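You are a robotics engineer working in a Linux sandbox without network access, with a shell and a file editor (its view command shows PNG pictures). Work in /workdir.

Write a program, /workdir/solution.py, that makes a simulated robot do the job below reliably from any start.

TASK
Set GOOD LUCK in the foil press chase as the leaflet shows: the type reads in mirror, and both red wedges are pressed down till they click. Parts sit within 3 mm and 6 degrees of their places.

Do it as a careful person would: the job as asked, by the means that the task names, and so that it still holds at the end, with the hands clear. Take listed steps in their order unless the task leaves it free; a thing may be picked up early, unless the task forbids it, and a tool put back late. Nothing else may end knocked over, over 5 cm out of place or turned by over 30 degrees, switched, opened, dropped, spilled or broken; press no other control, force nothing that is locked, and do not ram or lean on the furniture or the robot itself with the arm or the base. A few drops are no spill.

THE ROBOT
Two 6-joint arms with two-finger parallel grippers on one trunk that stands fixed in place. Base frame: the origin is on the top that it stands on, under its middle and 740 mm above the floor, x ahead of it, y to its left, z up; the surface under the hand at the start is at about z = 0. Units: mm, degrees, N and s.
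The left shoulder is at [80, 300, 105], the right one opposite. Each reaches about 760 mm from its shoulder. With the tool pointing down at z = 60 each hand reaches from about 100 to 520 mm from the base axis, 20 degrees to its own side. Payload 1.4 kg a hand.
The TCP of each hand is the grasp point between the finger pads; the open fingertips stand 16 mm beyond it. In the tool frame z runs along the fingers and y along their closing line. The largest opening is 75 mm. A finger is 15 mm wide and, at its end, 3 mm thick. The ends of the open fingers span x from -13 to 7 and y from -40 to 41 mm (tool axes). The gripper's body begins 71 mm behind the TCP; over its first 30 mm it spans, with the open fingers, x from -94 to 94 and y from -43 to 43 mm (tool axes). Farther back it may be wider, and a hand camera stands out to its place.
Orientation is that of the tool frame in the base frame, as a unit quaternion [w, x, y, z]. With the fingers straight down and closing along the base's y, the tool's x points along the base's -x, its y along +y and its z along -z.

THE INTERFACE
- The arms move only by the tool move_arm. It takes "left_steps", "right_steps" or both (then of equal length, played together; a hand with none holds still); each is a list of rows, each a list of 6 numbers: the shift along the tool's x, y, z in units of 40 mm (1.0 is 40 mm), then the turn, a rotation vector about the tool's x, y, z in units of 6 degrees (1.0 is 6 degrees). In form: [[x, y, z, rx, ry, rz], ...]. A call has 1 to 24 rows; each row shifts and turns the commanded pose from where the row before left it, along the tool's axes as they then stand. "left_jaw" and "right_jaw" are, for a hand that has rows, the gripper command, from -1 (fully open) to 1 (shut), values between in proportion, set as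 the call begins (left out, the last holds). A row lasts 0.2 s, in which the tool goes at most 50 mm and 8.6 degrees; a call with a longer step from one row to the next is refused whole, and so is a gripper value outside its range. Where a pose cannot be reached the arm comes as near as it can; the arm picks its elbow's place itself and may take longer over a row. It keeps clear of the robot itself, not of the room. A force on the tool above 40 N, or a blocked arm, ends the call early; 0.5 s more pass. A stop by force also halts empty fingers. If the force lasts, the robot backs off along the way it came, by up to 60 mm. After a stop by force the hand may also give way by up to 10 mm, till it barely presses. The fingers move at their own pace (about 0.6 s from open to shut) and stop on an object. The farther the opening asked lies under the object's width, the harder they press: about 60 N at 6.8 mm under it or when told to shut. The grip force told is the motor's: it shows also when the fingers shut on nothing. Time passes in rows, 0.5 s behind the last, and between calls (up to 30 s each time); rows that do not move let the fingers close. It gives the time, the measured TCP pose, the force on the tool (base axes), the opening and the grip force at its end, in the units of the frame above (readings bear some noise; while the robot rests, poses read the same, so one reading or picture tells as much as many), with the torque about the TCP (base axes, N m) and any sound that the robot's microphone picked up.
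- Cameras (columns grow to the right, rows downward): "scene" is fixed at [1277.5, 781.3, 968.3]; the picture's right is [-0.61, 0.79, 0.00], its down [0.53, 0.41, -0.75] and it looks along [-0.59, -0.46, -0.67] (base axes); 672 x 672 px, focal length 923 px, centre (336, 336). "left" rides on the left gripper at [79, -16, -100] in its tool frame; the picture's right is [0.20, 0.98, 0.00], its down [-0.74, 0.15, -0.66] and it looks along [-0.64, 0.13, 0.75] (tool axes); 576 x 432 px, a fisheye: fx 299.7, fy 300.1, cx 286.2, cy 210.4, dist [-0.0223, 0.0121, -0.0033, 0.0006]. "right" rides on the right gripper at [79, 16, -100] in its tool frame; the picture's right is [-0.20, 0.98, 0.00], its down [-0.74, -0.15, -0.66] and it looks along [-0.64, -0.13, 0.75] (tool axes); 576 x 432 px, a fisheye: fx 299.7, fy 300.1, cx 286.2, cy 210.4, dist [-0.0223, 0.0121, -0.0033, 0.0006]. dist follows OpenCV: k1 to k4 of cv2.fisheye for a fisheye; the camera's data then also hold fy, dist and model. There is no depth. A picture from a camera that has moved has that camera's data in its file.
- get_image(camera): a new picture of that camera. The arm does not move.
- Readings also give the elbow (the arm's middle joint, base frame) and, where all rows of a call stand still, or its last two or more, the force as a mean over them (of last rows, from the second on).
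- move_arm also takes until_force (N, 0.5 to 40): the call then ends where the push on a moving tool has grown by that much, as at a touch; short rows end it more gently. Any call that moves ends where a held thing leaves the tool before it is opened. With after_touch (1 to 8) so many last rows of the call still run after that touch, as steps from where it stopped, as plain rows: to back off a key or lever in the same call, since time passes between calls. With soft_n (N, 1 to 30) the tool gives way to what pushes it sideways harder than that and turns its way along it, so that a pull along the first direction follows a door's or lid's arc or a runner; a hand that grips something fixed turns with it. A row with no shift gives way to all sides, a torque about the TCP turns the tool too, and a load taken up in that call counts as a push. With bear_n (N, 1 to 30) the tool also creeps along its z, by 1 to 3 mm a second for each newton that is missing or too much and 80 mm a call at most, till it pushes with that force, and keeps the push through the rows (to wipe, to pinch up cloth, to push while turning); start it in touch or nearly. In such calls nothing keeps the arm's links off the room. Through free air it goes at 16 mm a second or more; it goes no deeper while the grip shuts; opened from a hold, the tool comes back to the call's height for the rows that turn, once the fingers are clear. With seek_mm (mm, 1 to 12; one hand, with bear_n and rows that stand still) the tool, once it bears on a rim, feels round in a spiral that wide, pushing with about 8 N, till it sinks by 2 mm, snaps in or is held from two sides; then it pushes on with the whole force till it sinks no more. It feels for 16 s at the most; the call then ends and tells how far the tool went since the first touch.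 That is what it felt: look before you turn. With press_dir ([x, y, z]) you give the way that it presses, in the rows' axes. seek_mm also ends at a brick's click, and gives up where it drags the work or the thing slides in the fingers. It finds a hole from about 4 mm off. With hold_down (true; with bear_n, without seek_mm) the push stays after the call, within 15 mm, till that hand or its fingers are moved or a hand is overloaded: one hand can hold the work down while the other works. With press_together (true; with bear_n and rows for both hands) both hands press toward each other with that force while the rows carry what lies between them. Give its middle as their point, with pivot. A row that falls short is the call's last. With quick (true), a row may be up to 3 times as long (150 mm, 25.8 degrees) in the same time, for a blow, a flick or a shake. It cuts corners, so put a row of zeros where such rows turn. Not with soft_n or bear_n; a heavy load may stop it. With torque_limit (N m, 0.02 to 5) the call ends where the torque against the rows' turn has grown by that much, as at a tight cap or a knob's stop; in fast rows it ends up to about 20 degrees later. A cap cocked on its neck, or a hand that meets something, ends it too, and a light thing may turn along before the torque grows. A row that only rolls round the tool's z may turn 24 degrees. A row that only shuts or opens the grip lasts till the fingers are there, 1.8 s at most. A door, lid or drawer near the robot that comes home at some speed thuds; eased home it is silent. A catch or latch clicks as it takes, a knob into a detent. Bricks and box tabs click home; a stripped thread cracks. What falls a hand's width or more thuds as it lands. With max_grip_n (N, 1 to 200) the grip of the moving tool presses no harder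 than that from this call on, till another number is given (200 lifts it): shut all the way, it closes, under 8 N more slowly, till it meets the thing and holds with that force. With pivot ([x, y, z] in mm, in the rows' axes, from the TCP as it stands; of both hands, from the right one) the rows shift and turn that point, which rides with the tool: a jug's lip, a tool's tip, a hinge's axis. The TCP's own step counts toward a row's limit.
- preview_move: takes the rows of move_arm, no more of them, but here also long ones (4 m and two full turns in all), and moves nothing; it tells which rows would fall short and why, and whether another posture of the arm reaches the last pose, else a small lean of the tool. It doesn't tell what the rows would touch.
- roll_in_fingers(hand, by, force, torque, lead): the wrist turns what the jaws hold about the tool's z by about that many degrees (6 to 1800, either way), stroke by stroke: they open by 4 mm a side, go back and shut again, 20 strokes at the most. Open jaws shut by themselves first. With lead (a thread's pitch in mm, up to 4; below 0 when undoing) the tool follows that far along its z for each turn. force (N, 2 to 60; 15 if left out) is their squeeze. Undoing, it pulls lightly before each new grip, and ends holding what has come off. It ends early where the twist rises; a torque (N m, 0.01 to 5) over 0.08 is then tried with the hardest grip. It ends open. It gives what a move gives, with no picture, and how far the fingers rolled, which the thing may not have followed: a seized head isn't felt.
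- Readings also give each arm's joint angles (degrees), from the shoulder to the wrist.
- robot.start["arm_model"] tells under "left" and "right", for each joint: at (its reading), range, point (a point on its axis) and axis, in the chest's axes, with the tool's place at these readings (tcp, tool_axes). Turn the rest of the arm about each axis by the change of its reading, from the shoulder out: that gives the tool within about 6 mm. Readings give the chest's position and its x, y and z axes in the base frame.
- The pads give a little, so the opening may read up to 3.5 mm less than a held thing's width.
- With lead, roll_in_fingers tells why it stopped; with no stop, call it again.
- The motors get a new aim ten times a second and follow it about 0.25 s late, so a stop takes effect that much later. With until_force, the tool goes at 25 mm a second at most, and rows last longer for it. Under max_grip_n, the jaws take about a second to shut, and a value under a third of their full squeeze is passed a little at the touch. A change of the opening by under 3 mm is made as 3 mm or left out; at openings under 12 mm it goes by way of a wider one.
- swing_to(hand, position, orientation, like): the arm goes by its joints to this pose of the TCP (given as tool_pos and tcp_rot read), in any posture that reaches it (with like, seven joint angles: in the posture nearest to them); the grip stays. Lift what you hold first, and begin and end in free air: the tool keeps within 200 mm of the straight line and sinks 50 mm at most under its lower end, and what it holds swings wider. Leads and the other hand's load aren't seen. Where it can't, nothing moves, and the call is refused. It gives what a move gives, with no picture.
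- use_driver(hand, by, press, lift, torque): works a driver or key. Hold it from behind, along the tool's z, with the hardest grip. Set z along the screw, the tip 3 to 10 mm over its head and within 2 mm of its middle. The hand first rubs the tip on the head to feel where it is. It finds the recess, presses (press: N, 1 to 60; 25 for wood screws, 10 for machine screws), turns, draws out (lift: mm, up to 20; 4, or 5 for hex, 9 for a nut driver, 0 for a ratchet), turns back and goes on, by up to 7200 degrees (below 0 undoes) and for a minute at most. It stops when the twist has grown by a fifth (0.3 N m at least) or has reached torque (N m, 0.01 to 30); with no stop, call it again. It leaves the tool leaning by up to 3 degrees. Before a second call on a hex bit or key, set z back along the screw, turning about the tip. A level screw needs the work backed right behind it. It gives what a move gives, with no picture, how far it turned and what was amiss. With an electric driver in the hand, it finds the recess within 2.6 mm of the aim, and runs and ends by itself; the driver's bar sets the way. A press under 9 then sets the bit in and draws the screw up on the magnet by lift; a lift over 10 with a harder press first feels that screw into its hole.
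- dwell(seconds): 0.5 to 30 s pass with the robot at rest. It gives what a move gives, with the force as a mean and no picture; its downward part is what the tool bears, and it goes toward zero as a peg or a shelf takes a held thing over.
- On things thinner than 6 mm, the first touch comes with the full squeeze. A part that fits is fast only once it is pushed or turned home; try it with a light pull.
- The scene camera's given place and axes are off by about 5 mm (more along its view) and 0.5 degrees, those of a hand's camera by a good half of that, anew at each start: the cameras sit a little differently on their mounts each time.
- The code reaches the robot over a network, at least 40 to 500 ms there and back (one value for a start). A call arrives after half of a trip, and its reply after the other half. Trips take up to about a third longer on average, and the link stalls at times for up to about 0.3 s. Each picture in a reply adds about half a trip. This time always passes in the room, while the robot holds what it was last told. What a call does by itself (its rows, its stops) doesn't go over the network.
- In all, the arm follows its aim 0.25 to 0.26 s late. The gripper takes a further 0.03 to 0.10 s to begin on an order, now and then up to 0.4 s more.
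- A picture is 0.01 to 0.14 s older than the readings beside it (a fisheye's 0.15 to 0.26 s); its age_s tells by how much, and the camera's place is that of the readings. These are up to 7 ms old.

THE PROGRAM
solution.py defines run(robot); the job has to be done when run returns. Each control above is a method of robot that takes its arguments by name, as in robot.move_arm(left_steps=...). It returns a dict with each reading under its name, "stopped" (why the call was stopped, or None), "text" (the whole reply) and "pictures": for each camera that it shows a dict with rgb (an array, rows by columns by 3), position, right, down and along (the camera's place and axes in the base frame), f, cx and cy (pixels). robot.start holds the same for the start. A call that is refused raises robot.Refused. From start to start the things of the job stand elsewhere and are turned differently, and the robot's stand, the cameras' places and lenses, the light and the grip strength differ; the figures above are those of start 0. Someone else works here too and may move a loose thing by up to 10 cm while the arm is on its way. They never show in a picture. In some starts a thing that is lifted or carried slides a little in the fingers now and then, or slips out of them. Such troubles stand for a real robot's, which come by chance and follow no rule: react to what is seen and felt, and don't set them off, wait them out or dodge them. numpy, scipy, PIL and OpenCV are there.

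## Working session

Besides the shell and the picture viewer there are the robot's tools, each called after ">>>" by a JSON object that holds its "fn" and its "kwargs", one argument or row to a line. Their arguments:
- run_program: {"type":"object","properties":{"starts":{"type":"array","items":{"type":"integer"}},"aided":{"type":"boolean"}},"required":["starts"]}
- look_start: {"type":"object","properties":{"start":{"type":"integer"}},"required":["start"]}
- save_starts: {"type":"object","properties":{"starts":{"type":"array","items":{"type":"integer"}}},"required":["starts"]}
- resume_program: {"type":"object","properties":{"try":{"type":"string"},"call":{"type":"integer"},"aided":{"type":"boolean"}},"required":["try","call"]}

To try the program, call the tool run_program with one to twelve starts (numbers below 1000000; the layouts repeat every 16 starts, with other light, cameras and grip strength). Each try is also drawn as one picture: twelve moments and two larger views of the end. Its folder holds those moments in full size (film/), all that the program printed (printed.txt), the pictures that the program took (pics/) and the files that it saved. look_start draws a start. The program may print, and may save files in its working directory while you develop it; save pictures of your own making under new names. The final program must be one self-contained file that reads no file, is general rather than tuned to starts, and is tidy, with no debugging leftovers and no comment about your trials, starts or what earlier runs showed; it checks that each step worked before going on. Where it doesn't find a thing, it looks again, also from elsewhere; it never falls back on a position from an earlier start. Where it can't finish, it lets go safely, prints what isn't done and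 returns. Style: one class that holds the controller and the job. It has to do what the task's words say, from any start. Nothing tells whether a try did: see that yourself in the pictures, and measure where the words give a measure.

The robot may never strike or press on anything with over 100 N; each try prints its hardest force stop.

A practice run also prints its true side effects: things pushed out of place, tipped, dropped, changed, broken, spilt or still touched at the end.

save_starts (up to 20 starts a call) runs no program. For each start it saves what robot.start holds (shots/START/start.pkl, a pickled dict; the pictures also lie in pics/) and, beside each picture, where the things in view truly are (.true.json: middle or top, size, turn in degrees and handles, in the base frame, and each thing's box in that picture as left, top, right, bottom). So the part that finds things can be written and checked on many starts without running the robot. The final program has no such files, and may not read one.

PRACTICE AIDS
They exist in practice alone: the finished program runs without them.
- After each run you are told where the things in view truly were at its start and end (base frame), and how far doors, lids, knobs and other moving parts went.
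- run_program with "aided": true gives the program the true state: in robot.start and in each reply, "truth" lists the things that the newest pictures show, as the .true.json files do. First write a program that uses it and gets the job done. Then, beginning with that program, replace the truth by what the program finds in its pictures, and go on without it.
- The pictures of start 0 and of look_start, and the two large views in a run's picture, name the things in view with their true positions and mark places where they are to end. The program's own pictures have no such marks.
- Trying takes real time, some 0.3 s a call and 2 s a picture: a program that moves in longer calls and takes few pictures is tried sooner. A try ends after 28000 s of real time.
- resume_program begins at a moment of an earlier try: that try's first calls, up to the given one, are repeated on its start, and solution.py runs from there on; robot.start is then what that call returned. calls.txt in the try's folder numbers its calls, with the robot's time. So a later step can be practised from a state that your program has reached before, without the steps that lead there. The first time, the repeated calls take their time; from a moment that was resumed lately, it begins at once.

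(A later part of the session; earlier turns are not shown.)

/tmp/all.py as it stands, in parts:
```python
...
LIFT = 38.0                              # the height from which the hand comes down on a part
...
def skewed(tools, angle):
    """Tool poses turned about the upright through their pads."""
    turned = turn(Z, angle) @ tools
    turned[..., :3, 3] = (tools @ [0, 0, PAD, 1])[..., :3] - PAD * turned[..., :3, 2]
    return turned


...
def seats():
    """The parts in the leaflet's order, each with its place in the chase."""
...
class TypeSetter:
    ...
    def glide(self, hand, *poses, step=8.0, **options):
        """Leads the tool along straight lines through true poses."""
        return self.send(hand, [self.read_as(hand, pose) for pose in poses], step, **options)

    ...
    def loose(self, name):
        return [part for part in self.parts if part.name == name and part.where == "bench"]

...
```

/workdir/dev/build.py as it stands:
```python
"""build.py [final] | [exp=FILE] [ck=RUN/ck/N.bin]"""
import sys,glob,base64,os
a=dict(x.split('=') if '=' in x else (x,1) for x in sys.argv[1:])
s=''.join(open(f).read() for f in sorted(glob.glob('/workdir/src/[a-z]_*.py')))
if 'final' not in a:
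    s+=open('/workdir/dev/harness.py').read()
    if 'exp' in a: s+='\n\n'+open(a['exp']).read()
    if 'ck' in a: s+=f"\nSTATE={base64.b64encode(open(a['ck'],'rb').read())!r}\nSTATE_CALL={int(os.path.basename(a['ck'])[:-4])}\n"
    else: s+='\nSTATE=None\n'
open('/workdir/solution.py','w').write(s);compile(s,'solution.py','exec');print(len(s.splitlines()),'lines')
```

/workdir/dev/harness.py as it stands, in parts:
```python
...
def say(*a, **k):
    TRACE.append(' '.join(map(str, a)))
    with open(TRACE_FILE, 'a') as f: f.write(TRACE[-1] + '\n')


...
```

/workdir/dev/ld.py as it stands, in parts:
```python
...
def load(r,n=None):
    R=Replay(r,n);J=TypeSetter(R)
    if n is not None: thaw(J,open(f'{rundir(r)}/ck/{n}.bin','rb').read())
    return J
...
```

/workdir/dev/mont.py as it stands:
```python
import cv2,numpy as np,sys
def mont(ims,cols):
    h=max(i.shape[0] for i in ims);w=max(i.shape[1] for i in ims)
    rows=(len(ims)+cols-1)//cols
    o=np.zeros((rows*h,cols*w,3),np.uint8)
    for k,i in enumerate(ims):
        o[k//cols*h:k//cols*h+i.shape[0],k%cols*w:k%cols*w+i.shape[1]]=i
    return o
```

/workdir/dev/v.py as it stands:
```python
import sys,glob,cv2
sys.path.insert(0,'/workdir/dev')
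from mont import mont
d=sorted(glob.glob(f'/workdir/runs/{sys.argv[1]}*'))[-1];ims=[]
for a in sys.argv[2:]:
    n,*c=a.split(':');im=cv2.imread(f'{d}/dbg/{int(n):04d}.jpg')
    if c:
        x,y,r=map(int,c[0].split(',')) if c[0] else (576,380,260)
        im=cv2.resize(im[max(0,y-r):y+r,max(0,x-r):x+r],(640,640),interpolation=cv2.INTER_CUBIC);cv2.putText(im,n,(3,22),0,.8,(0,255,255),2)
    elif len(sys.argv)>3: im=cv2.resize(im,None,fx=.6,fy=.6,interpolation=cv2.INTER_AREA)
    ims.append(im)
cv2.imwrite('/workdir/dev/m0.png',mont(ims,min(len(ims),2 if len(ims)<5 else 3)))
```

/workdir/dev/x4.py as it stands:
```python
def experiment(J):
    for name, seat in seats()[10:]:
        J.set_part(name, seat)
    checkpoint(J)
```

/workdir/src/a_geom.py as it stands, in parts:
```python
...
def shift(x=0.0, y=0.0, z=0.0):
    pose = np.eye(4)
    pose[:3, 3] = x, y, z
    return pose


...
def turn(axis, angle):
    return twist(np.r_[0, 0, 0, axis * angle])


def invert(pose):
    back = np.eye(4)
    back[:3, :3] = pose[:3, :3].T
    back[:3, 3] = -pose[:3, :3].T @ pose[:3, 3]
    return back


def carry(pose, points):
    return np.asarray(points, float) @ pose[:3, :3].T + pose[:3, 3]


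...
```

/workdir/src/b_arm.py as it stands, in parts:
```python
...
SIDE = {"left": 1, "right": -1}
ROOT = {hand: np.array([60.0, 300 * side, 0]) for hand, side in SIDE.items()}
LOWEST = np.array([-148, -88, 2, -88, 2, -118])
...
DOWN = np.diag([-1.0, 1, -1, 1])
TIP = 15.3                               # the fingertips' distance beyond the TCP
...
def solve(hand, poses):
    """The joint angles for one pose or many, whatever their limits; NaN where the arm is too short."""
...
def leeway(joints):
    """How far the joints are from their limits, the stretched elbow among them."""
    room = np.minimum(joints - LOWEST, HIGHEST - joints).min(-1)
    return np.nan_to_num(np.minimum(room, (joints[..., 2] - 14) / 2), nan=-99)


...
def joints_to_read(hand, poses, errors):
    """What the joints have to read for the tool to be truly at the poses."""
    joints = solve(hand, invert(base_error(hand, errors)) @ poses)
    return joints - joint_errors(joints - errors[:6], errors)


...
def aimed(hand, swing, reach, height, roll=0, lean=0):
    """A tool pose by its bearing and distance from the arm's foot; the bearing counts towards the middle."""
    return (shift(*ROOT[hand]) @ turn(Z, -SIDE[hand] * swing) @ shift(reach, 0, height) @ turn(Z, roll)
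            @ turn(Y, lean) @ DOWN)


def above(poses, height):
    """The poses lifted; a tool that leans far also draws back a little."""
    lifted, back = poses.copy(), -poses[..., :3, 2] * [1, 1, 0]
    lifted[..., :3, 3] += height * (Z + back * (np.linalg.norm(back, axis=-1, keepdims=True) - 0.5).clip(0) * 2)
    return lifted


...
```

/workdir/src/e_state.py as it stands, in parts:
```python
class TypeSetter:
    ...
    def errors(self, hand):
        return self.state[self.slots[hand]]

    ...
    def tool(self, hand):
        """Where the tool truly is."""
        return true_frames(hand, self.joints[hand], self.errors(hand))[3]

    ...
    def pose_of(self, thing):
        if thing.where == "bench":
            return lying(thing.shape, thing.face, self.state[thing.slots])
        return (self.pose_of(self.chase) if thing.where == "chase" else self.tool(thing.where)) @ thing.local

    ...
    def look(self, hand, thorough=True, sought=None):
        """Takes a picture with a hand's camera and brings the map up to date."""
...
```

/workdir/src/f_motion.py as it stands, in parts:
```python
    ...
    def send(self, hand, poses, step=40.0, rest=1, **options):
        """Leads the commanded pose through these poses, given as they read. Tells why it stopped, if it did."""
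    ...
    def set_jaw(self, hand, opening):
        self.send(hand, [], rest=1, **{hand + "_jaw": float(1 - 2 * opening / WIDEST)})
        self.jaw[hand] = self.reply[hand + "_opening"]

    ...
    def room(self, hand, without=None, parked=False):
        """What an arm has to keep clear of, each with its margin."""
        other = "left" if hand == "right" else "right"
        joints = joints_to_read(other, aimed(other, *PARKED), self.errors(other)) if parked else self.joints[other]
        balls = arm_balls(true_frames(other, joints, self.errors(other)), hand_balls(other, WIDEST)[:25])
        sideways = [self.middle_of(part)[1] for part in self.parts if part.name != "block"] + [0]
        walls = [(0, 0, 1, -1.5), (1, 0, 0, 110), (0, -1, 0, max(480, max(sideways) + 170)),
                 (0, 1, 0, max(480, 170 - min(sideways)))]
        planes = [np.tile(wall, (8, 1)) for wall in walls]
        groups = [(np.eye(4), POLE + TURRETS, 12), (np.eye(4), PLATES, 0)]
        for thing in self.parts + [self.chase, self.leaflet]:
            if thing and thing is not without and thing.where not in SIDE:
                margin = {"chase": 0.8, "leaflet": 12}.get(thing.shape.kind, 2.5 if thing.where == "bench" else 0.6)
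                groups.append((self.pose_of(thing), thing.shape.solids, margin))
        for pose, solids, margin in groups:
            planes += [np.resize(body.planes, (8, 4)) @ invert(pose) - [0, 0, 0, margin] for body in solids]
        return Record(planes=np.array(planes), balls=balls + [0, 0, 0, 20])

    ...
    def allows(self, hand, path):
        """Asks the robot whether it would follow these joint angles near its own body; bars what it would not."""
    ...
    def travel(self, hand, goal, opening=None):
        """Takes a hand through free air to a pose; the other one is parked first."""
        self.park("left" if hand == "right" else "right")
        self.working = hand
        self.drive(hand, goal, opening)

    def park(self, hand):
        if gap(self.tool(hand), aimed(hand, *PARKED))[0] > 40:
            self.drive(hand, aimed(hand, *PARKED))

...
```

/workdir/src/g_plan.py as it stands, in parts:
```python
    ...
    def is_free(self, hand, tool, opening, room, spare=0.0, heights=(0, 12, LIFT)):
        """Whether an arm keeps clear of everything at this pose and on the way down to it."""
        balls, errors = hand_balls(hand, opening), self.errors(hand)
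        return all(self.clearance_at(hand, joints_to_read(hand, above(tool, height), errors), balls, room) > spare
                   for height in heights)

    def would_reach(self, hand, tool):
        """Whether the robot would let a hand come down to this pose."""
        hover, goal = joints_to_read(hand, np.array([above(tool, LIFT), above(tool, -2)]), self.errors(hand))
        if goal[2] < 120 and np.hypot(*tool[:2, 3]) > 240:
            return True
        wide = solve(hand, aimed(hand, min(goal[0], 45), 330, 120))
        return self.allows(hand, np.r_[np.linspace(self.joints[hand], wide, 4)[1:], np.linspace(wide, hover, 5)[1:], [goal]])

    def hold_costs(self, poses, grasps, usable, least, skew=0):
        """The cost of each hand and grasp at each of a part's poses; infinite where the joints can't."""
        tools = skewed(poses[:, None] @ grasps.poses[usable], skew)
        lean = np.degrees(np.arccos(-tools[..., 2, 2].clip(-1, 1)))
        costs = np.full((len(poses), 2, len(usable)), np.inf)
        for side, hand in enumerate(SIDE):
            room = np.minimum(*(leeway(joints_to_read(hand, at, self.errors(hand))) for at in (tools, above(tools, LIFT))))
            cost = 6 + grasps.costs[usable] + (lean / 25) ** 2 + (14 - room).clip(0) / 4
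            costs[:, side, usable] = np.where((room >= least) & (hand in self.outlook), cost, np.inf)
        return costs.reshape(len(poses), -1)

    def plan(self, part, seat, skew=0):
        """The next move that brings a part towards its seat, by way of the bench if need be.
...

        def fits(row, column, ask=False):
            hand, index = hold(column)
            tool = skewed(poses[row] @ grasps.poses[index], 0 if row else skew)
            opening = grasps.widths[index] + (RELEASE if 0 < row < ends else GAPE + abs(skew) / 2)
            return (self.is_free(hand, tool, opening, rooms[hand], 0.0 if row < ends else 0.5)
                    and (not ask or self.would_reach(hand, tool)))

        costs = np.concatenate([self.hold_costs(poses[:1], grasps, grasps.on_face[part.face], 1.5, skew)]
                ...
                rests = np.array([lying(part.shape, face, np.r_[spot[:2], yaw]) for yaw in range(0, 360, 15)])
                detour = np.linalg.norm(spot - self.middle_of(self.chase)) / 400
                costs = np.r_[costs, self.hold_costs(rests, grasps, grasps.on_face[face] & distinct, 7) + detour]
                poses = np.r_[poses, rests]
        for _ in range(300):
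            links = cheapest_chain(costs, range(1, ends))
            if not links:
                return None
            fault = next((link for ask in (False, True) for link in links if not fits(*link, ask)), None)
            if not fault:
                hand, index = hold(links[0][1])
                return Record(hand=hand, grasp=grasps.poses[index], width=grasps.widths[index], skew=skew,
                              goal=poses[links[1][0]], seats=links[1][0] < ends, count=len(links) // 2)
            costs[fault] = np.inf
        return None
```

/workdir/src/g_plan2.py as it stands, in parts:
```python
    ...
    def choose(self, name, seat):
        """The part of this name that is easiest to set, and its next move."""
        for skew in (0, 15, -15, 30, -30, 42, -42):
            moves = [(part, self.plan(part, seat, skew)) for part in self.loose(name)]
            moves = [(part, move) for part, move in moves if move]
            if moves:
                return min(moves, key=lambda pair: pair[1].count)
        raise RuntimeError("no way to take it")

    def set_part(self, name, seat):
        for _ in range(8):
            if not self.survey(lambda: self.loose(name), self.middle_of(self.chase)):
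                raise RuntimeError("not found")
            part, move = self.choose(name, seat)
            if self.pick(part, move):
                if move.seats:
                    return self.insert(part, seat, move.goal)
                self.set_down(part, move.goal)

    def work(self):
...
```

```bash
cd /workdir && cat > dev/ed.py <<'E'
def sub(f,a,b):
    f='/workdir/'+f;s=open(f).read();assert s.count(a)==1,(f,a,s.count(a));open(f,'w').write(s.replace(a,b))
E
cat > dev/tr.sh <<'E'
#!/bin/bash
# tr.sh [run-prefix] [grep-pattern] : trace without the map dump, at most $N lines
d=$(ls -d /workdir/runs/${1}* | tail -1); echo $d; grep -v -E '^    \S+ (bench|chase) [0-9]|^    (left|right|chase) \[|checkpoint' $d/trace.txt | grep -E "${2:-.}" | cut -c1-${W:-170} | ${T:-head} -n ${N:-70}
E
python - <<'E'
exec(open('/workdir/dev/ed.py').read())
sub('src/g_plan.py','def fits(row, column, ask=False):','def fits(row, column):')
sub('src/g_plan.py','''            return (self.is_free(hand, tool, opening, rooms[hand], 0.0 if row < ends else 0.5)
                    and (not ask or self.would_reach(hand, tool)))
''','''            return self.is_free(hand, tool, opening, rooms[hand], 0.0 if row < ends else 0.5)
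''')
sub('src/g_plan.py','next((link for ask in (False, True) for link in links if not fits(*link, ask)), None)','next((link for link in links if link[0] >= ends and not fits(*link)), None)')
sub('src/g_plan.py','''        wide = solve(hand, aimed(hand, min(goal[0], 45), 330, 120))
        return self.allows(hand, np.r_[np.linspace(self.joints[hand], wide, 4)[1:], np.linspace(wide, hover, 5)[1:], [goal]])
''','''        self.park(OTHER[hand])
        wide = solve(hand, aimed(hand, min(goal[0], 45), 330, 120))
        if self.allows(hand, np.r_[np.linspace(self.joints[hand], wide, 4)[1:], np.linspace(wide, hover, 5)[1:], [goal]]):
            return True
        self.barred[hand].append(goal)
        return False
''')
sub('src/g_plan.py','''            room = np.minimum(*(leeway(joints_to_read(hand, at, self.errors(hand))) for at in (tools, above(tools, LIFT))))
            cost = 6 + grasps.costs[usable] + (lean / 25) ** 2 + (14 - room).clip(0) / 4
''','''            low, high = (joints_to_read(hand, at, self.errors(hand)) for at in (tools, above(tools, LIFT)))
            room = np.minimum(leeway(low), leeway(high))
            cost = 6 + grasps.costs[usable] + (lean / 25) ** 2 + (14 - room).clip(0) / 4 + (low[..., 2] - 130).clip(0) / 5
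''')
sub('src/b_arm.py','ROOT = {','OTHER = {"left": "right", "right": "left"}\nROOT = {')
sub('src/f_motion.py','''        other = "left" if hand == "right" else "right"\n''','        other = OTHER[hand]\n')
sub('src/f_motion.py','self.park("left" if hand == "right" else "right")','self.park(OTHER[hand])')
sub('src/g_plan2.py','''            moves = [(part, self.plan(part, seat, skew)) for part in self.loose(name)]
            moves = [(part, move) for part, move in moves if move]
            if moves:
                return min(moves, key=lambda pair: pair[1].count)
''','''            for _ in range(8):
                moves = [(part, self.plan(part, seat, skew)) for part in self.loose(name)]
                part, move = min([pair for pair in moves if pair[1]], key=lambda pair: pair[1].count, default=(None, None))
                if not move:
                    break
                if all(self.would_reach(move.hand, tool) for tool in (skewed(self.pose_of(part) @ move.grasp, skew),
                                                                      move.goal @ move.grasp)):
                    return part, move
''')
E
python dev/build.py exp=dev/x4.py ck=runs/013_start12/ck/272.bin
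```

```text
1699 lines
```

>>> {"fn": "resume_program", "kwargs": {
  "try": "013_start12",
  "call": 272
}}

```text
start 12: the program ran to its end; ended at 683 s after 149 calls; force stops 0; side effects: none; picture: runs/016_start12/film.png
truly, at the start (base frame, mm): line spacing bar middle [194.0, 108.0, 5.0], turned -89.0 degrees; end spacer middle [258.0, -254.0, 10.0], turned 103.0 degrees; letter g type block middle [123.0, 125.0, 12.0], turned 86.0 degrees; letter o type block middle [380.0, 276.0, 12.0], turned -63.0 degrees; letter o type block middle [336.0, -297.0, 12.0], turned 175.0 degrees; letter d type block middle [226.0, -138.0, 12.0], turned 38.0 degrees; end spacer middle [305.0, 143.0, 10.0], turned 33.0 degrees; letter l type block middle [226.0, -210.0, 12.0], turned -44.0 degrees; letter u type block middle [392.0, -2.0, 12.0], turned -164.0 degrees; letter c type block middle [139.0, 198.0, 12.0], turned -12.0 degrees; letter k type block middle [223.0, 328.0, 12.0], turned -169.0 degrees; locking wedge middle [378.0, -102.0, 7.0], turned 116.0 degrees; locking wedge middle [352.0, -193.0, 7.0], turned 171.0 degrees; letter t type block middle [310.0, -220.0, 12.0], turned -94.0 degrees; letter e type block middle [250.0, 160.0, 12.0], turned -90.0 degrees; leaflet middle [554.0, 3.0, 133.0], turned -83.0 degrees
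truly, at the end (base frame, mm): line spacing bar middle [285.0, 0.0, 11.0], turned -90.0 degrees; end spacer middle [307.0, -52.0, 16.0], turned -90.0 degrees; letter g type block middle [307.0, -35.0, 18.0], turned -90.0 degrees; letter o type block middle [307.0, 10.0, 18.0], turned -90.0 degrees; letter o type block middle [307.0, -13.0, 18.0], turned -90.0 degrees; letter d type block middle [307.0, 32.0, 18.0], turned -90.0 degrees; end spacer middle [263.0, -52.0, 16.0], turned -90.0 degrees; letter l type block middle [263.0, -37.0, 18.0], turned -90.0 degrees; letter u type block middle [263.0, -15.0, 18.0], turned -90.0 degrees; letter c type block middle [263.0, 7.0, 18.0], turned -90.0 degrees; letter k type block middle [263.0, 31.0, 18.0], turned -90.0 degrees; locking wedge middle [307.0, 51.0, 18.0], turned -89.0 degrees; locking wedge middle [263.0, 51.0, 18.0], turned 92.0 degrees; letter e type block middle [250.0, 160.0, 12.0], turned -90.0 degrees; letter t type block middle [310.0, -220.0, 12.0], turned -94.0 degrees; leaflet middle [554.0, 3.0, 133.0], turned -83.0 degrees
```

```bash
cd /workdir && N=130 dev/tr.sh 0
```

```text
/workdir/runs/016_start12
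[272] 454s > set_part K [-29.1 -22.    6. ]h0
[272] 454s > survey fn [284.61  -2.31  16.  ]
[272] < survey <K> cpu 1.2
[272] 454s > plan <K> [-29.1 -22.    6. ]h0 0
[272] < plan <left lean -10 seats False n 2 skew 0 goal [180.   0.]> cpu 2.2
[274] 454s > pick <K> <left lean -10 seats False n 2 skew 0 goal [180.   0.]>
  [278] look left [223.1 324.8  57.8]h-169 - - E K   0.3s
  [280] look left [223.3 324.9  20.9]h-169 - - K   0.1s
[282] < pick True cpu 0.5
[282] 468s > set_down <K> [180.   0.   0.]h-135
    held K True [-0.   0.1 -0.4  0.1  0.3 -0. ]
  [285] look left [181.7   3.9  54.8]h-135 C - O* L* U* spacer* wedge G* C* spacer* K^   0.5s
  [290] look left [181.2   0.5  53.9]h-135 C - O* L* U* spacer* wedge G* spacer* K   0.6s
[290] 478s > survey fn [284.57  -2.1   16.  ]
[290] < survey <K> cpu 1.1
[290] 478s > plan <K> [-29.1 -22.    6. ]h0 0
[290] < plan <right lean -0 seats True n 1 skew 0 goal [262.  27.]> cpu 2.8
[293] 487s > pick <K> <right lean -0 seats True n 1 skew 0 goal [262.  27.]>
  [297] look right [177.8  -0.9  62.1]h-134 C - wedge L* spacer* wedge G* spacer* K  GONE ['block'] 0.4s
  [299] look right [178.2  -0.1  25.4]h-134 C - K   0.1s
[302] < pick True cpu 0.6
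[302] 498s > insert <K> [-29.1 -22.    6. ]h0 [262.5  26.9   6. ]h-90
    held K True [-0.7 -0.2 -0.7  0.2  0.2 -0.3]
  [305] look right [257.7  26.7  66.8]h-89 C - O* L* D* U* O* G* C* spacer* K^   0.3s
    held K True [-1.6 -0.3  0.1  0.2 -1.9 -0.3]
  [307] look right [259.2  29.4  42.5]h-90 C - K^   0.1s
    [308] K (np.float64(-6.054679294912249), -1.5, 14.5, 7, 0, 0) at [-7.2 -1.2 12.6  6.7  0.4  0.6] F [ 0.9 -0.2 -1.8] open 24.8
    [309] K (np.float64(-6.054679294912249), -1.5, 6.5, 7, 0, 0) at [-7.8 -0.4  6.   7.   0.8  0.5] F [ 2.4 -0.3 -1.1] open 24.8
    [310] K (np.float64(-6.054679294912249), 6, 5.5, 7, 0, 0) at [-7.4 -1.   3.6  7.9  0.4  0.3] F [-0.7  2.3 -1.1] open 24.8
    [311] K (np.float64(-6.054679294912249), 1, 3.0, 0, 0, 0) at [-7.2 -0.6  1.5  0.7  0.3  0.2] F [ 1.6 -0.7 -1.4] open 24.8
    [312] K (np.float64(-6.054679294912249), 0, 1.5, 0, 0, 0) at [-7.3 -0.5  0.9  0.7  0.3  0.1] F [ 1.5 -1.1 -0.7] open 24.8
    [313] K (10, 0, 1, 0, 0, 0) at [-2.  -0.1  0.9  1.   2.2  0.2] F [-3.4  1.6  0.4] open 24.8
    [314] K (3, 0, -3, 0, 0, 0) at [-3.  -0.1  0.1  0.6  1.6  0.4] F [ 1.  -0.2  0.6] open 24.8
    held K True [-1.  -0.2 -0.4  0.1 -0.5 -0.2]
  [315] look right [262.   26.5  32.4]h-90 C - K^   0.1s
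    [315] K None at [-2.6 -0.1  0.5  0.5  0.4  0.3] F [ 1.  -0.2  0.6] open 24.8
  [319] look right [259.9  27.   65.8]h-89 C - O* L* D* U* O* G* C* spacer* K*   0.4s
    [319] K after at [-1.5  0.4  1.2  0.4  0.2  0.7] F [-0.4 -0.3 -0.9] open 32.8
[319] 519s > set_part wedge [-51.  22.   6.]h0
[319] 519s > survey fn [284.51  -2.04  16.  ]
[319] < survey <wedge> <wedge> cpu 0.9
[319] 519s > plan <wedge> [-51.  22.   6.]h0 0
[319] < plan <right lean 90 seats False n 3 skew 0 goal [375.   9.]> cpu 1.5
[319] 519s > plan <wedge> [-51.  22.   6.]h0 0
[319] < plan <right lean -40 seats False n 2 skew 0 goal [380.   0.]> cpu 0.9
[319] 519s > pick <wedge> <right lean -40 seats False n 2 skew 0 goal [380.   0.]>
  [322] look right [ 389.8 -128.3   53. ]h-64 C L wedge wedge   0.2s
  [324] look right [ 385.3 -116.2   16.9]h-64 - - wedge   0.1s
[327] < pick True cpu 0.4
[327] 534s > set_down <wedge> [380.   0.   0.]h105
    held wedge True [-1.9 -0.1  0.  -0.1  4.9  0.1]
  [330] look right [383.7 -18.4  59.6]h105 C - O* L* D* U* spacer* wedge^ O* G* C* spacer* K*   0.4s
  [335] look right [376.3  -8.   60.9]h106 C - O* L* D* U* spacer* wedge O* G* C* K*   0.3s
[335] 548s > survey fn [284.14  -2.28  16.  ]
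[335] < survey <wedge> <wedge> cpu 1.1
[335] 548s > plan <wedge> [-51.  22.   6.]h0 0
[335] < plan <right lean 85 seats False n 3 skew 0 goal [377. -40.]> cpu 1.6
[335] 548s > plan <wedge> [-51.  22.   6.]h0 0
[335] < plan <right lean 10 seats True n 1 skew 0 goal [306.  49.]> cpu 1.7
[335] 548s > pick <wedge> <right lean 10 seats True n 1 skew 0 goal [306.  49.]>
  [338] look right [376.7   0.5  67.4]h-75 C - O* L* D* U* spacer* wedge O* G* C* spacer* K*   0.4s
  [340] look right [378.1   0.5  30.7]h-75 - - wedge   0.1s
[343] < pick True cpu 0.6
[343] 565s > insert <wedge> [-51.  22.   6.]h0 [306.1  48.8   6. ]h90
    held wedge True [-0.9 -0.3  0.3 -0.1 -1.3 -0.2]
  [345] look right [303.9  47.1  67.7]h-89 C - O* D* wedge^ O* C* K*   0.4s
    held wedge True [-1.1 -0.2  0.2 -0.2 -2.4 -0. ]
  [347] look right [304.3  48.5  49.2]h-91 C - wedge^   0.1s
    [348] wedge (np.float64(0.3053853041004174), -1.5, 14.5, 7, 0, 0) at [-1.3 -4.  14.9 -6.9  0.6  0.4] F [ 1.5 -2.  -0.7] open 24.4
    [349] wedge (np.float64(0.3053853041004174), -1.5, 6.5, 7, 0, 0) at [-1.3 -4.4  8.3 -7.   0.4  0.4] F [-1.8  0.5  1. ] open 24.4
    [350] wedge (np.float64(0.3053853041004174), 6, 5.5, 7, 0, 0) at [-1.3  1.   6.9 -7.1  0.2  0.2] F [ 2.1 -2.1 -1.3] open 24.4
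    [351] wedge (np.float64(0.3053853041004174), 1, 3.0, 0, 0, 0) at [-2.2 -1.1  1.1 -0.2  0.6  0.2] F [-0.9  1.1  0.4] open 24.4
    [352] wedge (np.float64(0.3053853041004174), 0, 0, 0, 0, 0) at [-2.2 -1.2  0.8  0.   0.6  0.2] F [-1.7  1.3  2. ] open 24.4
    [353] wedge (np.float64(0.3053853041004174), 0, -4, 0, 0, 0) at [-2.3 -1.2  0.7  0.1  0.7  0.2] F [-2.3  2.2  3.9] open 24.4
    [354] wedge (np.float64(0.3053853041004174), 0, -8, 0, 0, 0) at [-2.1 -1.2  0.7  0.3  1.   0.2] F [-1.7  0.5  3.2] open 24.4
    [355] wedge (np.float64(0.3053853041004174), 0, -12, 0, 0, 0) at [-2.6 -1.4  0.3  0.5  1.1  0.3] F [ 1.  -0.4  6.3] open 24.4
    [356] wedge (np.float64(0.3053853041004174), 0, -17, 0, 0, 0) at [-2.7 -1.2  0.2  0.7  1.4  0.2] F [-0.6  0.2  6.8] open 24.4
    [357] wedge (np.float64(0.3053853041004174), 0, -22, 0, 0, 0) at [-2.6 -0.7 -0.2  1.   1.5  0.2] F [ 0.5 -0.   8.6] open 24.4
    [358] wedge (np.float64(0.3053853041004174), 0, -27, 0, 0, 0) at [-2.6 -0.7 -0.5  1.1  1.8  0.1] F [ 0.8 -0.   9.8] open 24.4
    held wedge False [-1.1 -0.2  0.2 -0.2 -2.4 -0. ]
  [359] look right [305.9  49.8  34. ]h-90 C -    0.1s
    [359] wedge None at [-1.9  0.8 -0.8  1.2  1.8 -0. ] F [ 0.8 -0.   9.8] open 24.4
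  [363] look right [303.6  48.9  67.6]h-89 C - O* D* U* wedge* O* C* K*   0.3s
    [363] wedge after at [-1.1  0.8 -0.3  1.   1.8  0.7] F [-0.3  1.7 -1. ] open 32.3
[363] 590s > set_part wedge [-51. -22.   6.]h0
[363] 590s > survey fn [284.03  -2.17  16.  ]
[363] < survey <wedge> cpu 1.2
[363] 590s > plan <wedge> [-51. -22.   6.]h0 0
[363] < plan <right lean 90 seats False n 3 skew 0 goal [375.   9.]> cpu 1.2
[363] 590s > pick <wedge> <right lean 90 seats False n 3 skew 0 goal [375.   9.]>
  [366] look right [ 350.  -191.7   53.4]h171 - - wedge T   0.2s
  [368] look right [ 348.8 -192.    18.7]h171 - - wedge   0.1s
[371] < pick True cpu 0.3
[371] 604s > set_down <wedge> [374.8   9.1   7. ]h-60
    held wedge True [-1.1  0.4  0.2  0.1  3.8 -0.1]
  [373] look right [376.7   3.1  54.7]h120 C - wedge^ O* L* D* U* spacer* wedge* O* G* C* spacer* K*   0.3s
  [378] look right [376.3   8.7  51.8]h120 C - wedge O* L* D* U* spacer* wedge* O* G* C* spacer* K*   0.3s
[378] 614s > survey fn [284.19  -2.61  16.  ]
[378] < survey <wedge> cpu 0.9
[378] 614s > plan <wedge> [-51. -22.   6.]h0 0
[378] < plan <right lean -40 seats False n 2 skew 0 goal [380. -75.]> cpu 1.1
[378] 614s > pick <wedge> <right lean -40 seats False n 2 skew 0 goal [380. -75.]>
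  [381] look right [389.3 -19.7  53.7]h-59 C L wedge   0.3s
  [383] look right [385.8  -8.9  15.2]h-59 - - wedge   0.1s
[385] < pick True cpu 0.4
[385] 629s > set_down <wedge> [380. -75.   0.]h105
    held wedge True [-1.5 -0.2 -0.  -0.1  4.2  0.1]
  [388] look right [383.  -89.3  60.7]h105 C - wedge^ O* L* D* U* spacer* O* G* C* spacer* K*   0.3s
  [393] look right [378.  -81.8  62.4]h106 C - wedge O* L* D* U* spacer* O* G* C* spacer* K*   0.4s
[393] 642s > survey fn [283.93  -2.55  16.  ]
[393] < survey <wedge> cpu 0.9
[393] 642s > plan <wedge> [-51. -22.   6.]h0 0
[393] < plan <right lean 5 seats True n 1 skew 0 goal [262.  48.]> cpu 1.6
[393] 642s > pick <wedge> <right lean 5 seats True n 1 skew 0 goal [262.  48.]>
  [395] look right [379.6 -72.6  67.7]h105 C - wedge O* L* U* spacer* G* spacer*   0.3s
  [397] look right [379.  -70.6  30.6]h106 - - wedge   0.1s
[400] < pick True cpu 0.4
[400] 653s > insert <wedge> [-51. -22.   6.]h0 [261.9  48.4   6. ]h-90
    held wedge True [-1.7 -0.1  0.3 -0.  -0.2  0. ]
  [403] look right [260.4  45.3  72.3]h-90 C - wedge^ O* D* U* wedge* O* G* C* K*   0.4s
    held wedge True [-2.3 -0.1  1.1 -0.1 -0.9  0.1]
  [405] look right [257.5  43.7  48.8]h-89 C - wedge^   0.1s
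    [406] wedge (np.float64(0.4604694669100503), -1.5, 14.5, 7, 0, 0) at [-0.6 -0.8 14.6  6.7  0.4  0.4] F [ 5.8 -2.  -1.4] open 24.4
    [407] wedge (np.float64(0.4604694669100503), -1.5, 6.5, 7, 0, 0) at [-0.5 -0.9  7.9  6.7  0.4  0.4] F [-0.3  0.5  1.2] open 24.4
    [408] wedge (np.float64(0.4604694669100503), 6, 5.5, 7, 0, 0) at [-1.1 -2.   6.8  7.9  0.4  0.3] F [-0.7  2.4  1. ] open 24.4
    [409] wedge (np.float64(0.4604694669100503), 1, 3.0, 0, 0, 0) at [-0.7 -1.3  7.   1.1  0.4  0.4] F [ 3.5 -1.8  0.6] open 24.4
    [410] wedge (np.float64(0.4604694669100503), 0, 0, 0, 0, 0) at [-0.6 -0.9  6.9  1.1  0.4  0.4] F [ 0.6 -1.4  1.2] open 24.4
    [411] wedge (np.float64(0.4604694669100503), 0, -4, 0, 0, 0) at [-0.6 -0.8  6.7  1.1  0.4  0.4] F [-0.9  0.2  3.7] open 24.4
    [412] wedge (np.float64(0.4604694669100503), 0, -8, 0, 0, 0) at [-0.7 -1.   6.6  1.1  0.4  0.4] F [-1.3 -0.5  5.4] open 24.4
    [413] wedge (np.float64(0.4604694669100503), 0, -12, 0, 0, 0) at [-0.7 -0.8  6.7  1.2  0.6  0.4] F [-2.2  0.3  9.4] open 24.4
```

```bash
cd /workdir && T=tail N=10 dev/tr.sh 0; python - <<'E'
import pickle
L=pickle.load(open('runs/016_start12/log.pkl','rb'))
for i,(n,k,r) in enumerate(L):
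    if n=='move_arm' and any(w in r['text'].lower() for w in('click','sound','heard','thud')): print(i+272,r['text'][-300:].replace('\n','|'),list(r))
print(L[358-272][2]['text'])
E
cat runs/016_start12/printed.txt | tail -5
```

```text
/workdir/runs/016_start12
    [412] wedge (np.float64(0.4604694669100503), 0, -8, 0, 0, 0) at [-0.7 -1.   6.6  1.1  0.4  0.4] F [-1.3 -0.5  5.4] open 24.4
    [413] wedge (np.float64(0.4604694669100503), 0, -12, 0, 0, 0) at [-0.7 -0.8  6.7  1.2  0.6  0.4] F [-2.2  0.3  9.4] open 24.4
    [414] wedge (np.float64(0.4604694669100503), 0, -17, 0, 0, 0) at [-0.8 -0.5  6.2  1.5  0.9  0.4] F [-0.3  0.4  9.6] open 24.4
    [415] wedge (np.float64(0.4604694669100503), 0, -22, 0, 0, 0) at [-1.  -0.6  5.9  1.5  1.1  0.4] F [-1.6  0.8 13.4] open 24.4
    [416] wedge (np.float64(0.4604694669100503), 0, -27, 0, 0, 0) at [-1.1 -0.6  5.5  1.6  1.3  0.4] F [-2.4  0.1 15.9] open 24.4
    held wedge False [-2.3 -0.1  1.1 -0.1 -0.9  0.1]
  [417] look right [260.5  43.8  43.2]h-89 C -    0.1s
    [417] wedge None at [-0.7 -0.4  6.2  1.8  1.3  0.4] F [-2.4  0.1 15.9] open 24.4
  [421] look right [256.6  43.5  76.8]h-89 C L wedge* O* D* U* E wedge* O* G* C* K*   0.4s
    [421] wedge after at [ 2.8 -0.3  5.   1.9  0.7 -0.7] F [-5.8  2.7  1.5] open 32.3
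clock: 586.1
left_tool_pos: [283.0, 348.4, 150.1]
left_tcp_rot: [0.028, -0.074, 0.997, -0.01]
left_wrist_force: [-0.3, -0.2, 0.0]
left_wrist_torque: [-0.01, 0.02, 0.0]
left_opening: 38.9
left_gripper_force: 0.1
left_joint angles: [-12.7, -2.5, 0.0, 100.9, 78.6, 88.3, -4.2]
left_elbow: [68.2, 302.2, 369.0]
right_tool_pos: [308.0, 54.5, 33.8]
right_tcp_rot: [-0.068, 0.719, -0.689, -0.065]
right_wrist_force: [0.0, -0.8, 9.8]
right_wrist_torque: [0.0, 0.04, 0.03]
right_opening: 24.4
right_gripper_force: 53.1
right_joint angles: [56.1, 37.4, 0.0, 74.7, 59.0, 84.0, -35.9]
right_elbow: [159.9, -150.0, 315.0]
right joints allow a turn about the tool's z of: [160.0, -80.0]
chest position: [-0.0, 0.2, 104.9]
chest axes: [[1.0, 0.0, 0.0001], [0.0, 1.0, 0.0], [-0.0001, 0.0, 1.0]]
```

View /workdir/runs/016_start12/film.png

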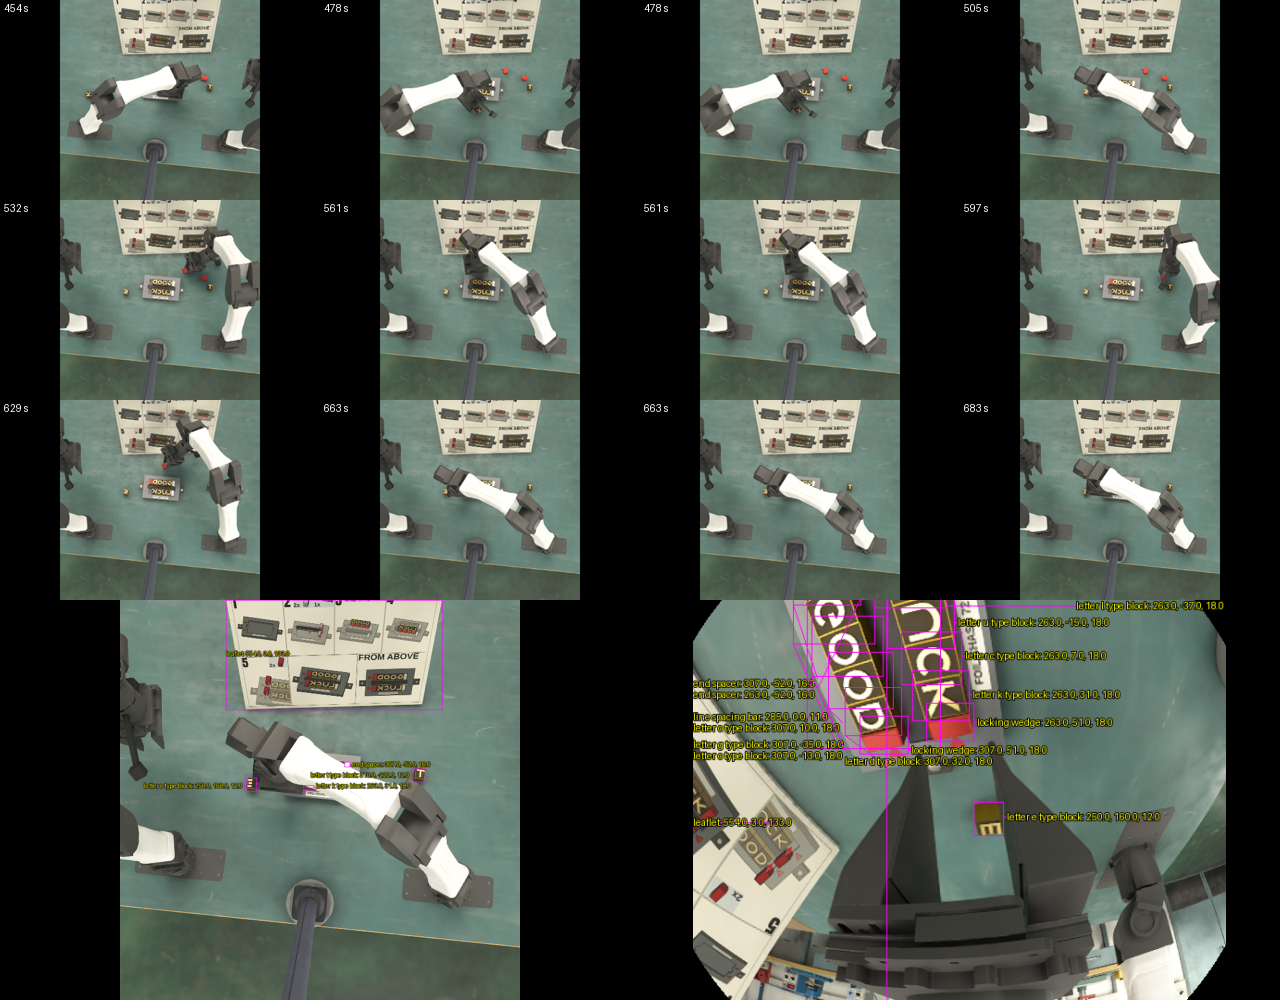

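```bash
cd /workdir && python dev/v.py 016 347:576,440,200 359:576,440,200 363:576,340,200 405:576,440,200 417:576,440,200 421:576,340,200
```

```text
(no output)
```

View /workdir/dev/m0.png

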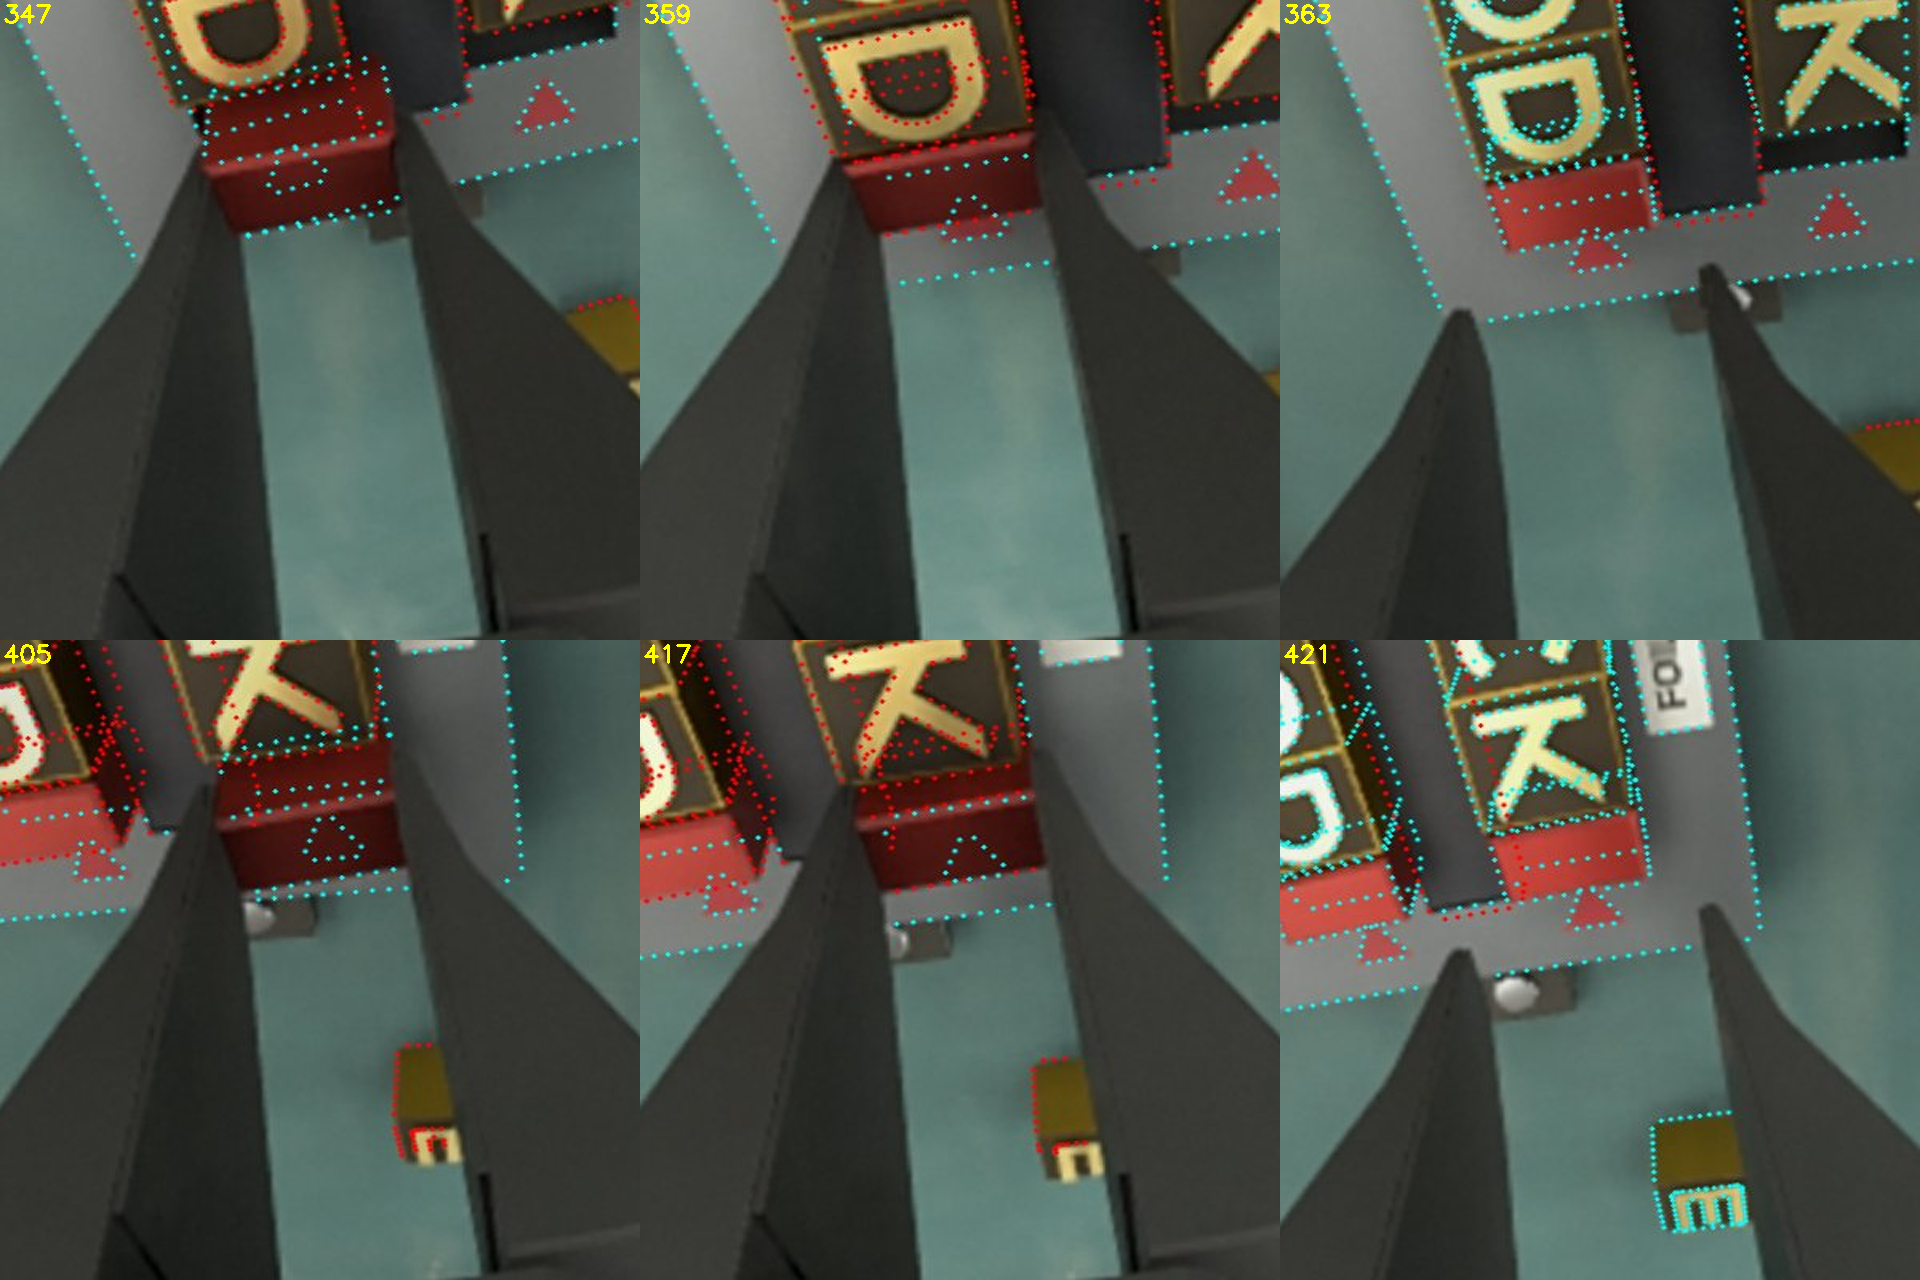

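```bash
cd /workdir && ls runs/016_start12/ck && cat > dev/x6.py <<'E'
def experiment(J):
    h = 'right'
    def rep(tag):
        tip = carry(invert(J.pose_of(J.chase)) @ J.tool(h), TIP * Z)
        say(J.robot.n, tag, 'tip', tip.round(1), 'F', J.reply[h + '_wrist_force'], J.reply['stopped'], [l for l in J.reply['text'].splitlines() if not l.startswith(('left', 'right', 'chest', 'clock'))], [k for k in J.reply if not k.startswith(('left', 'right', 'chest', 'clock'))])
    for i, (name, seat) in enumerate(seats()[-2:]):
        top = lambda z: J.pose_of(J.chase) @ seat @ shift(-3, 0, 21 + z) @ turn(Z, 180) @ DOWN @ shift(z=-TIP)
        J.travel(h, top(35)); J.set_jaw(h, 0); J.look(h); J.glide(h, top(10)); J.look(h); J.glide(h, top(2)); rep('touch')
        if i == 0:
            for z in range(-8, -70, -8):
                J.glide(h, top(z)); rep(z)
                if J.reply[h + '_wrist_force'][2] > 30 or J.reply['stopped'] or 'click' in J.reply['text']: break
        else:
            for n in (10, 20, 30):
                J.send(h, [], rest=10, bear_n=n); rep(f'bear {n}')
                if 'click' in J.reply['text']: break
            J.send(h, [], rest=2); rep('rest')
        J.glide(h, top(35)); rep('up'); J.set_jaw(h, 50); J.look(h)
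E
python dev/build.py exp=dev/x6.py ck=runs/016_start12/ck/421.bin; tail -1 runs/016_start12/calls.txt
```

```text
272.bin
319.bin
363.bin
421.bin
1713 lines
421 682.7 s get_image
```

>>> {"fn": "resume_program", "kwargs": {
  "try": "016_start12",
  "call": 421
}}

```text
start 12: the program ran to its end; ended at 722 s after 30 calls; force stops 0; side effects: type wedge is still touched; picture: runs/017_start12/film.png
truly, at the start (base frame, mm): line spacing bar middle [194.0, 108.0, 5.0], turned -89.0 degrees; end spacer middle [258.0, -254.0, 10.0], turned 103.0 degrees; letter g type block middle [123.0, 125.0, 12.0], turned 86.0 degrees; letter o type block middle [380.0, 276.0, 12.0], turned -63.0 degrees; letter o type block middle [336.0, -297.0, 12.0], turned 175.0 degrees; letter d type block middle [226.0, -138.0, 12.0], turned 38.0 degrees; end spacer middle [305.0, 143.0, 10.0], turned 33.0 degrees; letter l type block middle [226.0, -210.0, 12.0], turned -44.0 degrees; letter u type block middle [392.0, -2.0, 12.0], turned -164.0 degrees; letter c type block middle [139.0, 198.0, 12.0], turned -12.0 degrees; letter k type block middle [223.0, 328.0, 12.0], turned -169.0 degrees; locking wedge middle [378.0, -102.0, 7.0], turned 116.0 degrees; locking wedge middle [352.0, -193.0, 7.0], turned 171.0 degrees; letter t type block middle [310.0, -220.0, 12.0], turned -94.0 degrees; letter e type block middle [250.0, 160.0, 12.0], turned -90.0 degrees; leaflet middle [554.0, 3.0, 133.0], turned -83.0 degrees
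truly, at the end (base frame, mm): line spacing bar middle [285.0, 0.0, 11.0], turned -90.0 degrees; end spacer middle [307.0, -52.0, 16.0], turned -90.0 degrees; letter g type block middle [307.0, -35.0, 18.0], turned -90.0 degrees; letter o type block middle [307.0, 10.0, 18.0], turned -90.0 degrees; letter o type block middle [307.0, -13.0, 18.0], turned -90.0 degrees; letter d type block middle [307.0, 32.0, 18.0], turned -90.0 degrees; end spacer middle [263.0, -52.0, 16.0], turned -90.0 degrees; letter l type block middle [263.0, -37.0, 18.0], turned -90.0 degrees; letter u type block middle [263.0, -15.0, 18.0], turned -90.0 degrees; letter c type block middle [263.0, 7.0, 18.0], turned -90.0 degrees; letter k type block middle [263.0, 31.0, 18.0], turned -90.0 degrees; locking wedge middle [307.0, 51.0, 17.0], turned -89.0 degrees; locking wedge middle [263.0, 51.0, 17.0], turned 92.0 degrees; letter e type block middle [250.0, 160.0, 12.0], turned -90.0 degrees; leaflet middle [554.0, 3.0, 133.0], turned -83.0 degrees; letter t type block middle [310.0, -220.0, 12.0], turned -94.0 degrees
```

```bash
cd /workdir && W=330 dev/tr.sh 0
```

```text
/workdir/runs/017_start12
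  [424] look right [301.1  54.   78.1]h-89 C - wedge* O* D* E wedge* O* C* K*   0.4s
  [426] look right [302.   51.9  49.7]h-90 C - wedge* O* D* U* O* C* K*   0.4s
427 touch tip [-55.4  18.4  29.7] F [-0.1, 1.2, 1.6] None [] ['stopped', 'text', 'pictures']
428 -8 tip [-55.4  18.2  29.1] F [-0.6, -0.7, 4.1] None [] ['stopped', 'text', 'pictures']
429 -16 tip [-55.5  18.1  28.8] F [2.0, 4.9, 9.1] None [] ['stopped', 'text', 'pictures']
430 -24 tip [-55.4  17.2  28.2] F [0.5, 2.4, 10.3] None [] ['stopped', 'text', 'pictures']
431 -32 tip [-55.6  16.8  27.6] F [1.0, 3.5, 13.3] None [] ['stopped', 'text', 'pictures']
432 -40 tip [-55.4  16.7  27.2] F [0.0, 1.6, 16.1] None [] ['stopped', 'text', 'pictures']
  [433] heard snap
433 -48 tip [-55.5  17.6  26.6] F [-0.1, 1.7, 17.7] None ['heard: snap'] ['stopped', 'text', 'heard', 'pictures']
434 -56 tip [-55.6  17.6  26.3] F [0.0, 1.7, 20.0] None [] ['stopped', 'text', 'pictures']
435 -64 tip [-55.9  17.7  26. ] F [-1.5, 1.1, 22.8] None [] ['stopped', 'text', 'pictures']
436 up tip [-54.1  20.   62.9] F [-0.1, -2.1, -0.4] None [] ['stopped', 'text', 'pictures']
  [438] look right [303.6  50.9  75.3]h-90 - -    0.2s
  [441] look right [259.7  49.6  75.3]h-90 C - wedge* O* D* U* wedge* O* G* C* K*   0.4s
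  [443] look right [260.3  51.3  53.8]h-90 C - wedge* O* D* U* wedge* O* G* C* K*   0.3s
444 touch tip [-54.4 -24.1  30.8] F [0.2, 0.4, 0.8] None [] ['stopped', 'text', 'pictures']
445 bear 10 tip [-54.2 -24.3  29.1] F [2.2, 4.0, 9.3] None [] ['stopped', 'text', 'pictures']
  [446] heard snap
446 bear 20 tip [-54.2 -23.9  27.2] F [-0.3, 1.6, 17.1] None ['heard: snap'] ['stopped', 'text', 'heard', 'pictures']
447 bear 30 tip [-54.3 -24.   26. ] F [-1.6, -1.9, 26.7] None [] ['stopped', 'text', 'pictures']
448 rest tip [-54.3 -24.   26. ] F [-2.3, -2.0, 25.7] None [] ['stopped', 'text', 'pictures']
449 up tip [-54.1 -24.   27.3] F [-3.2, -4.4, 12.2] None [] ['stopped', 'text', 'pictures']
  [451] look right [280.3  51.9  44.1]h-90 - -    0.2s
```

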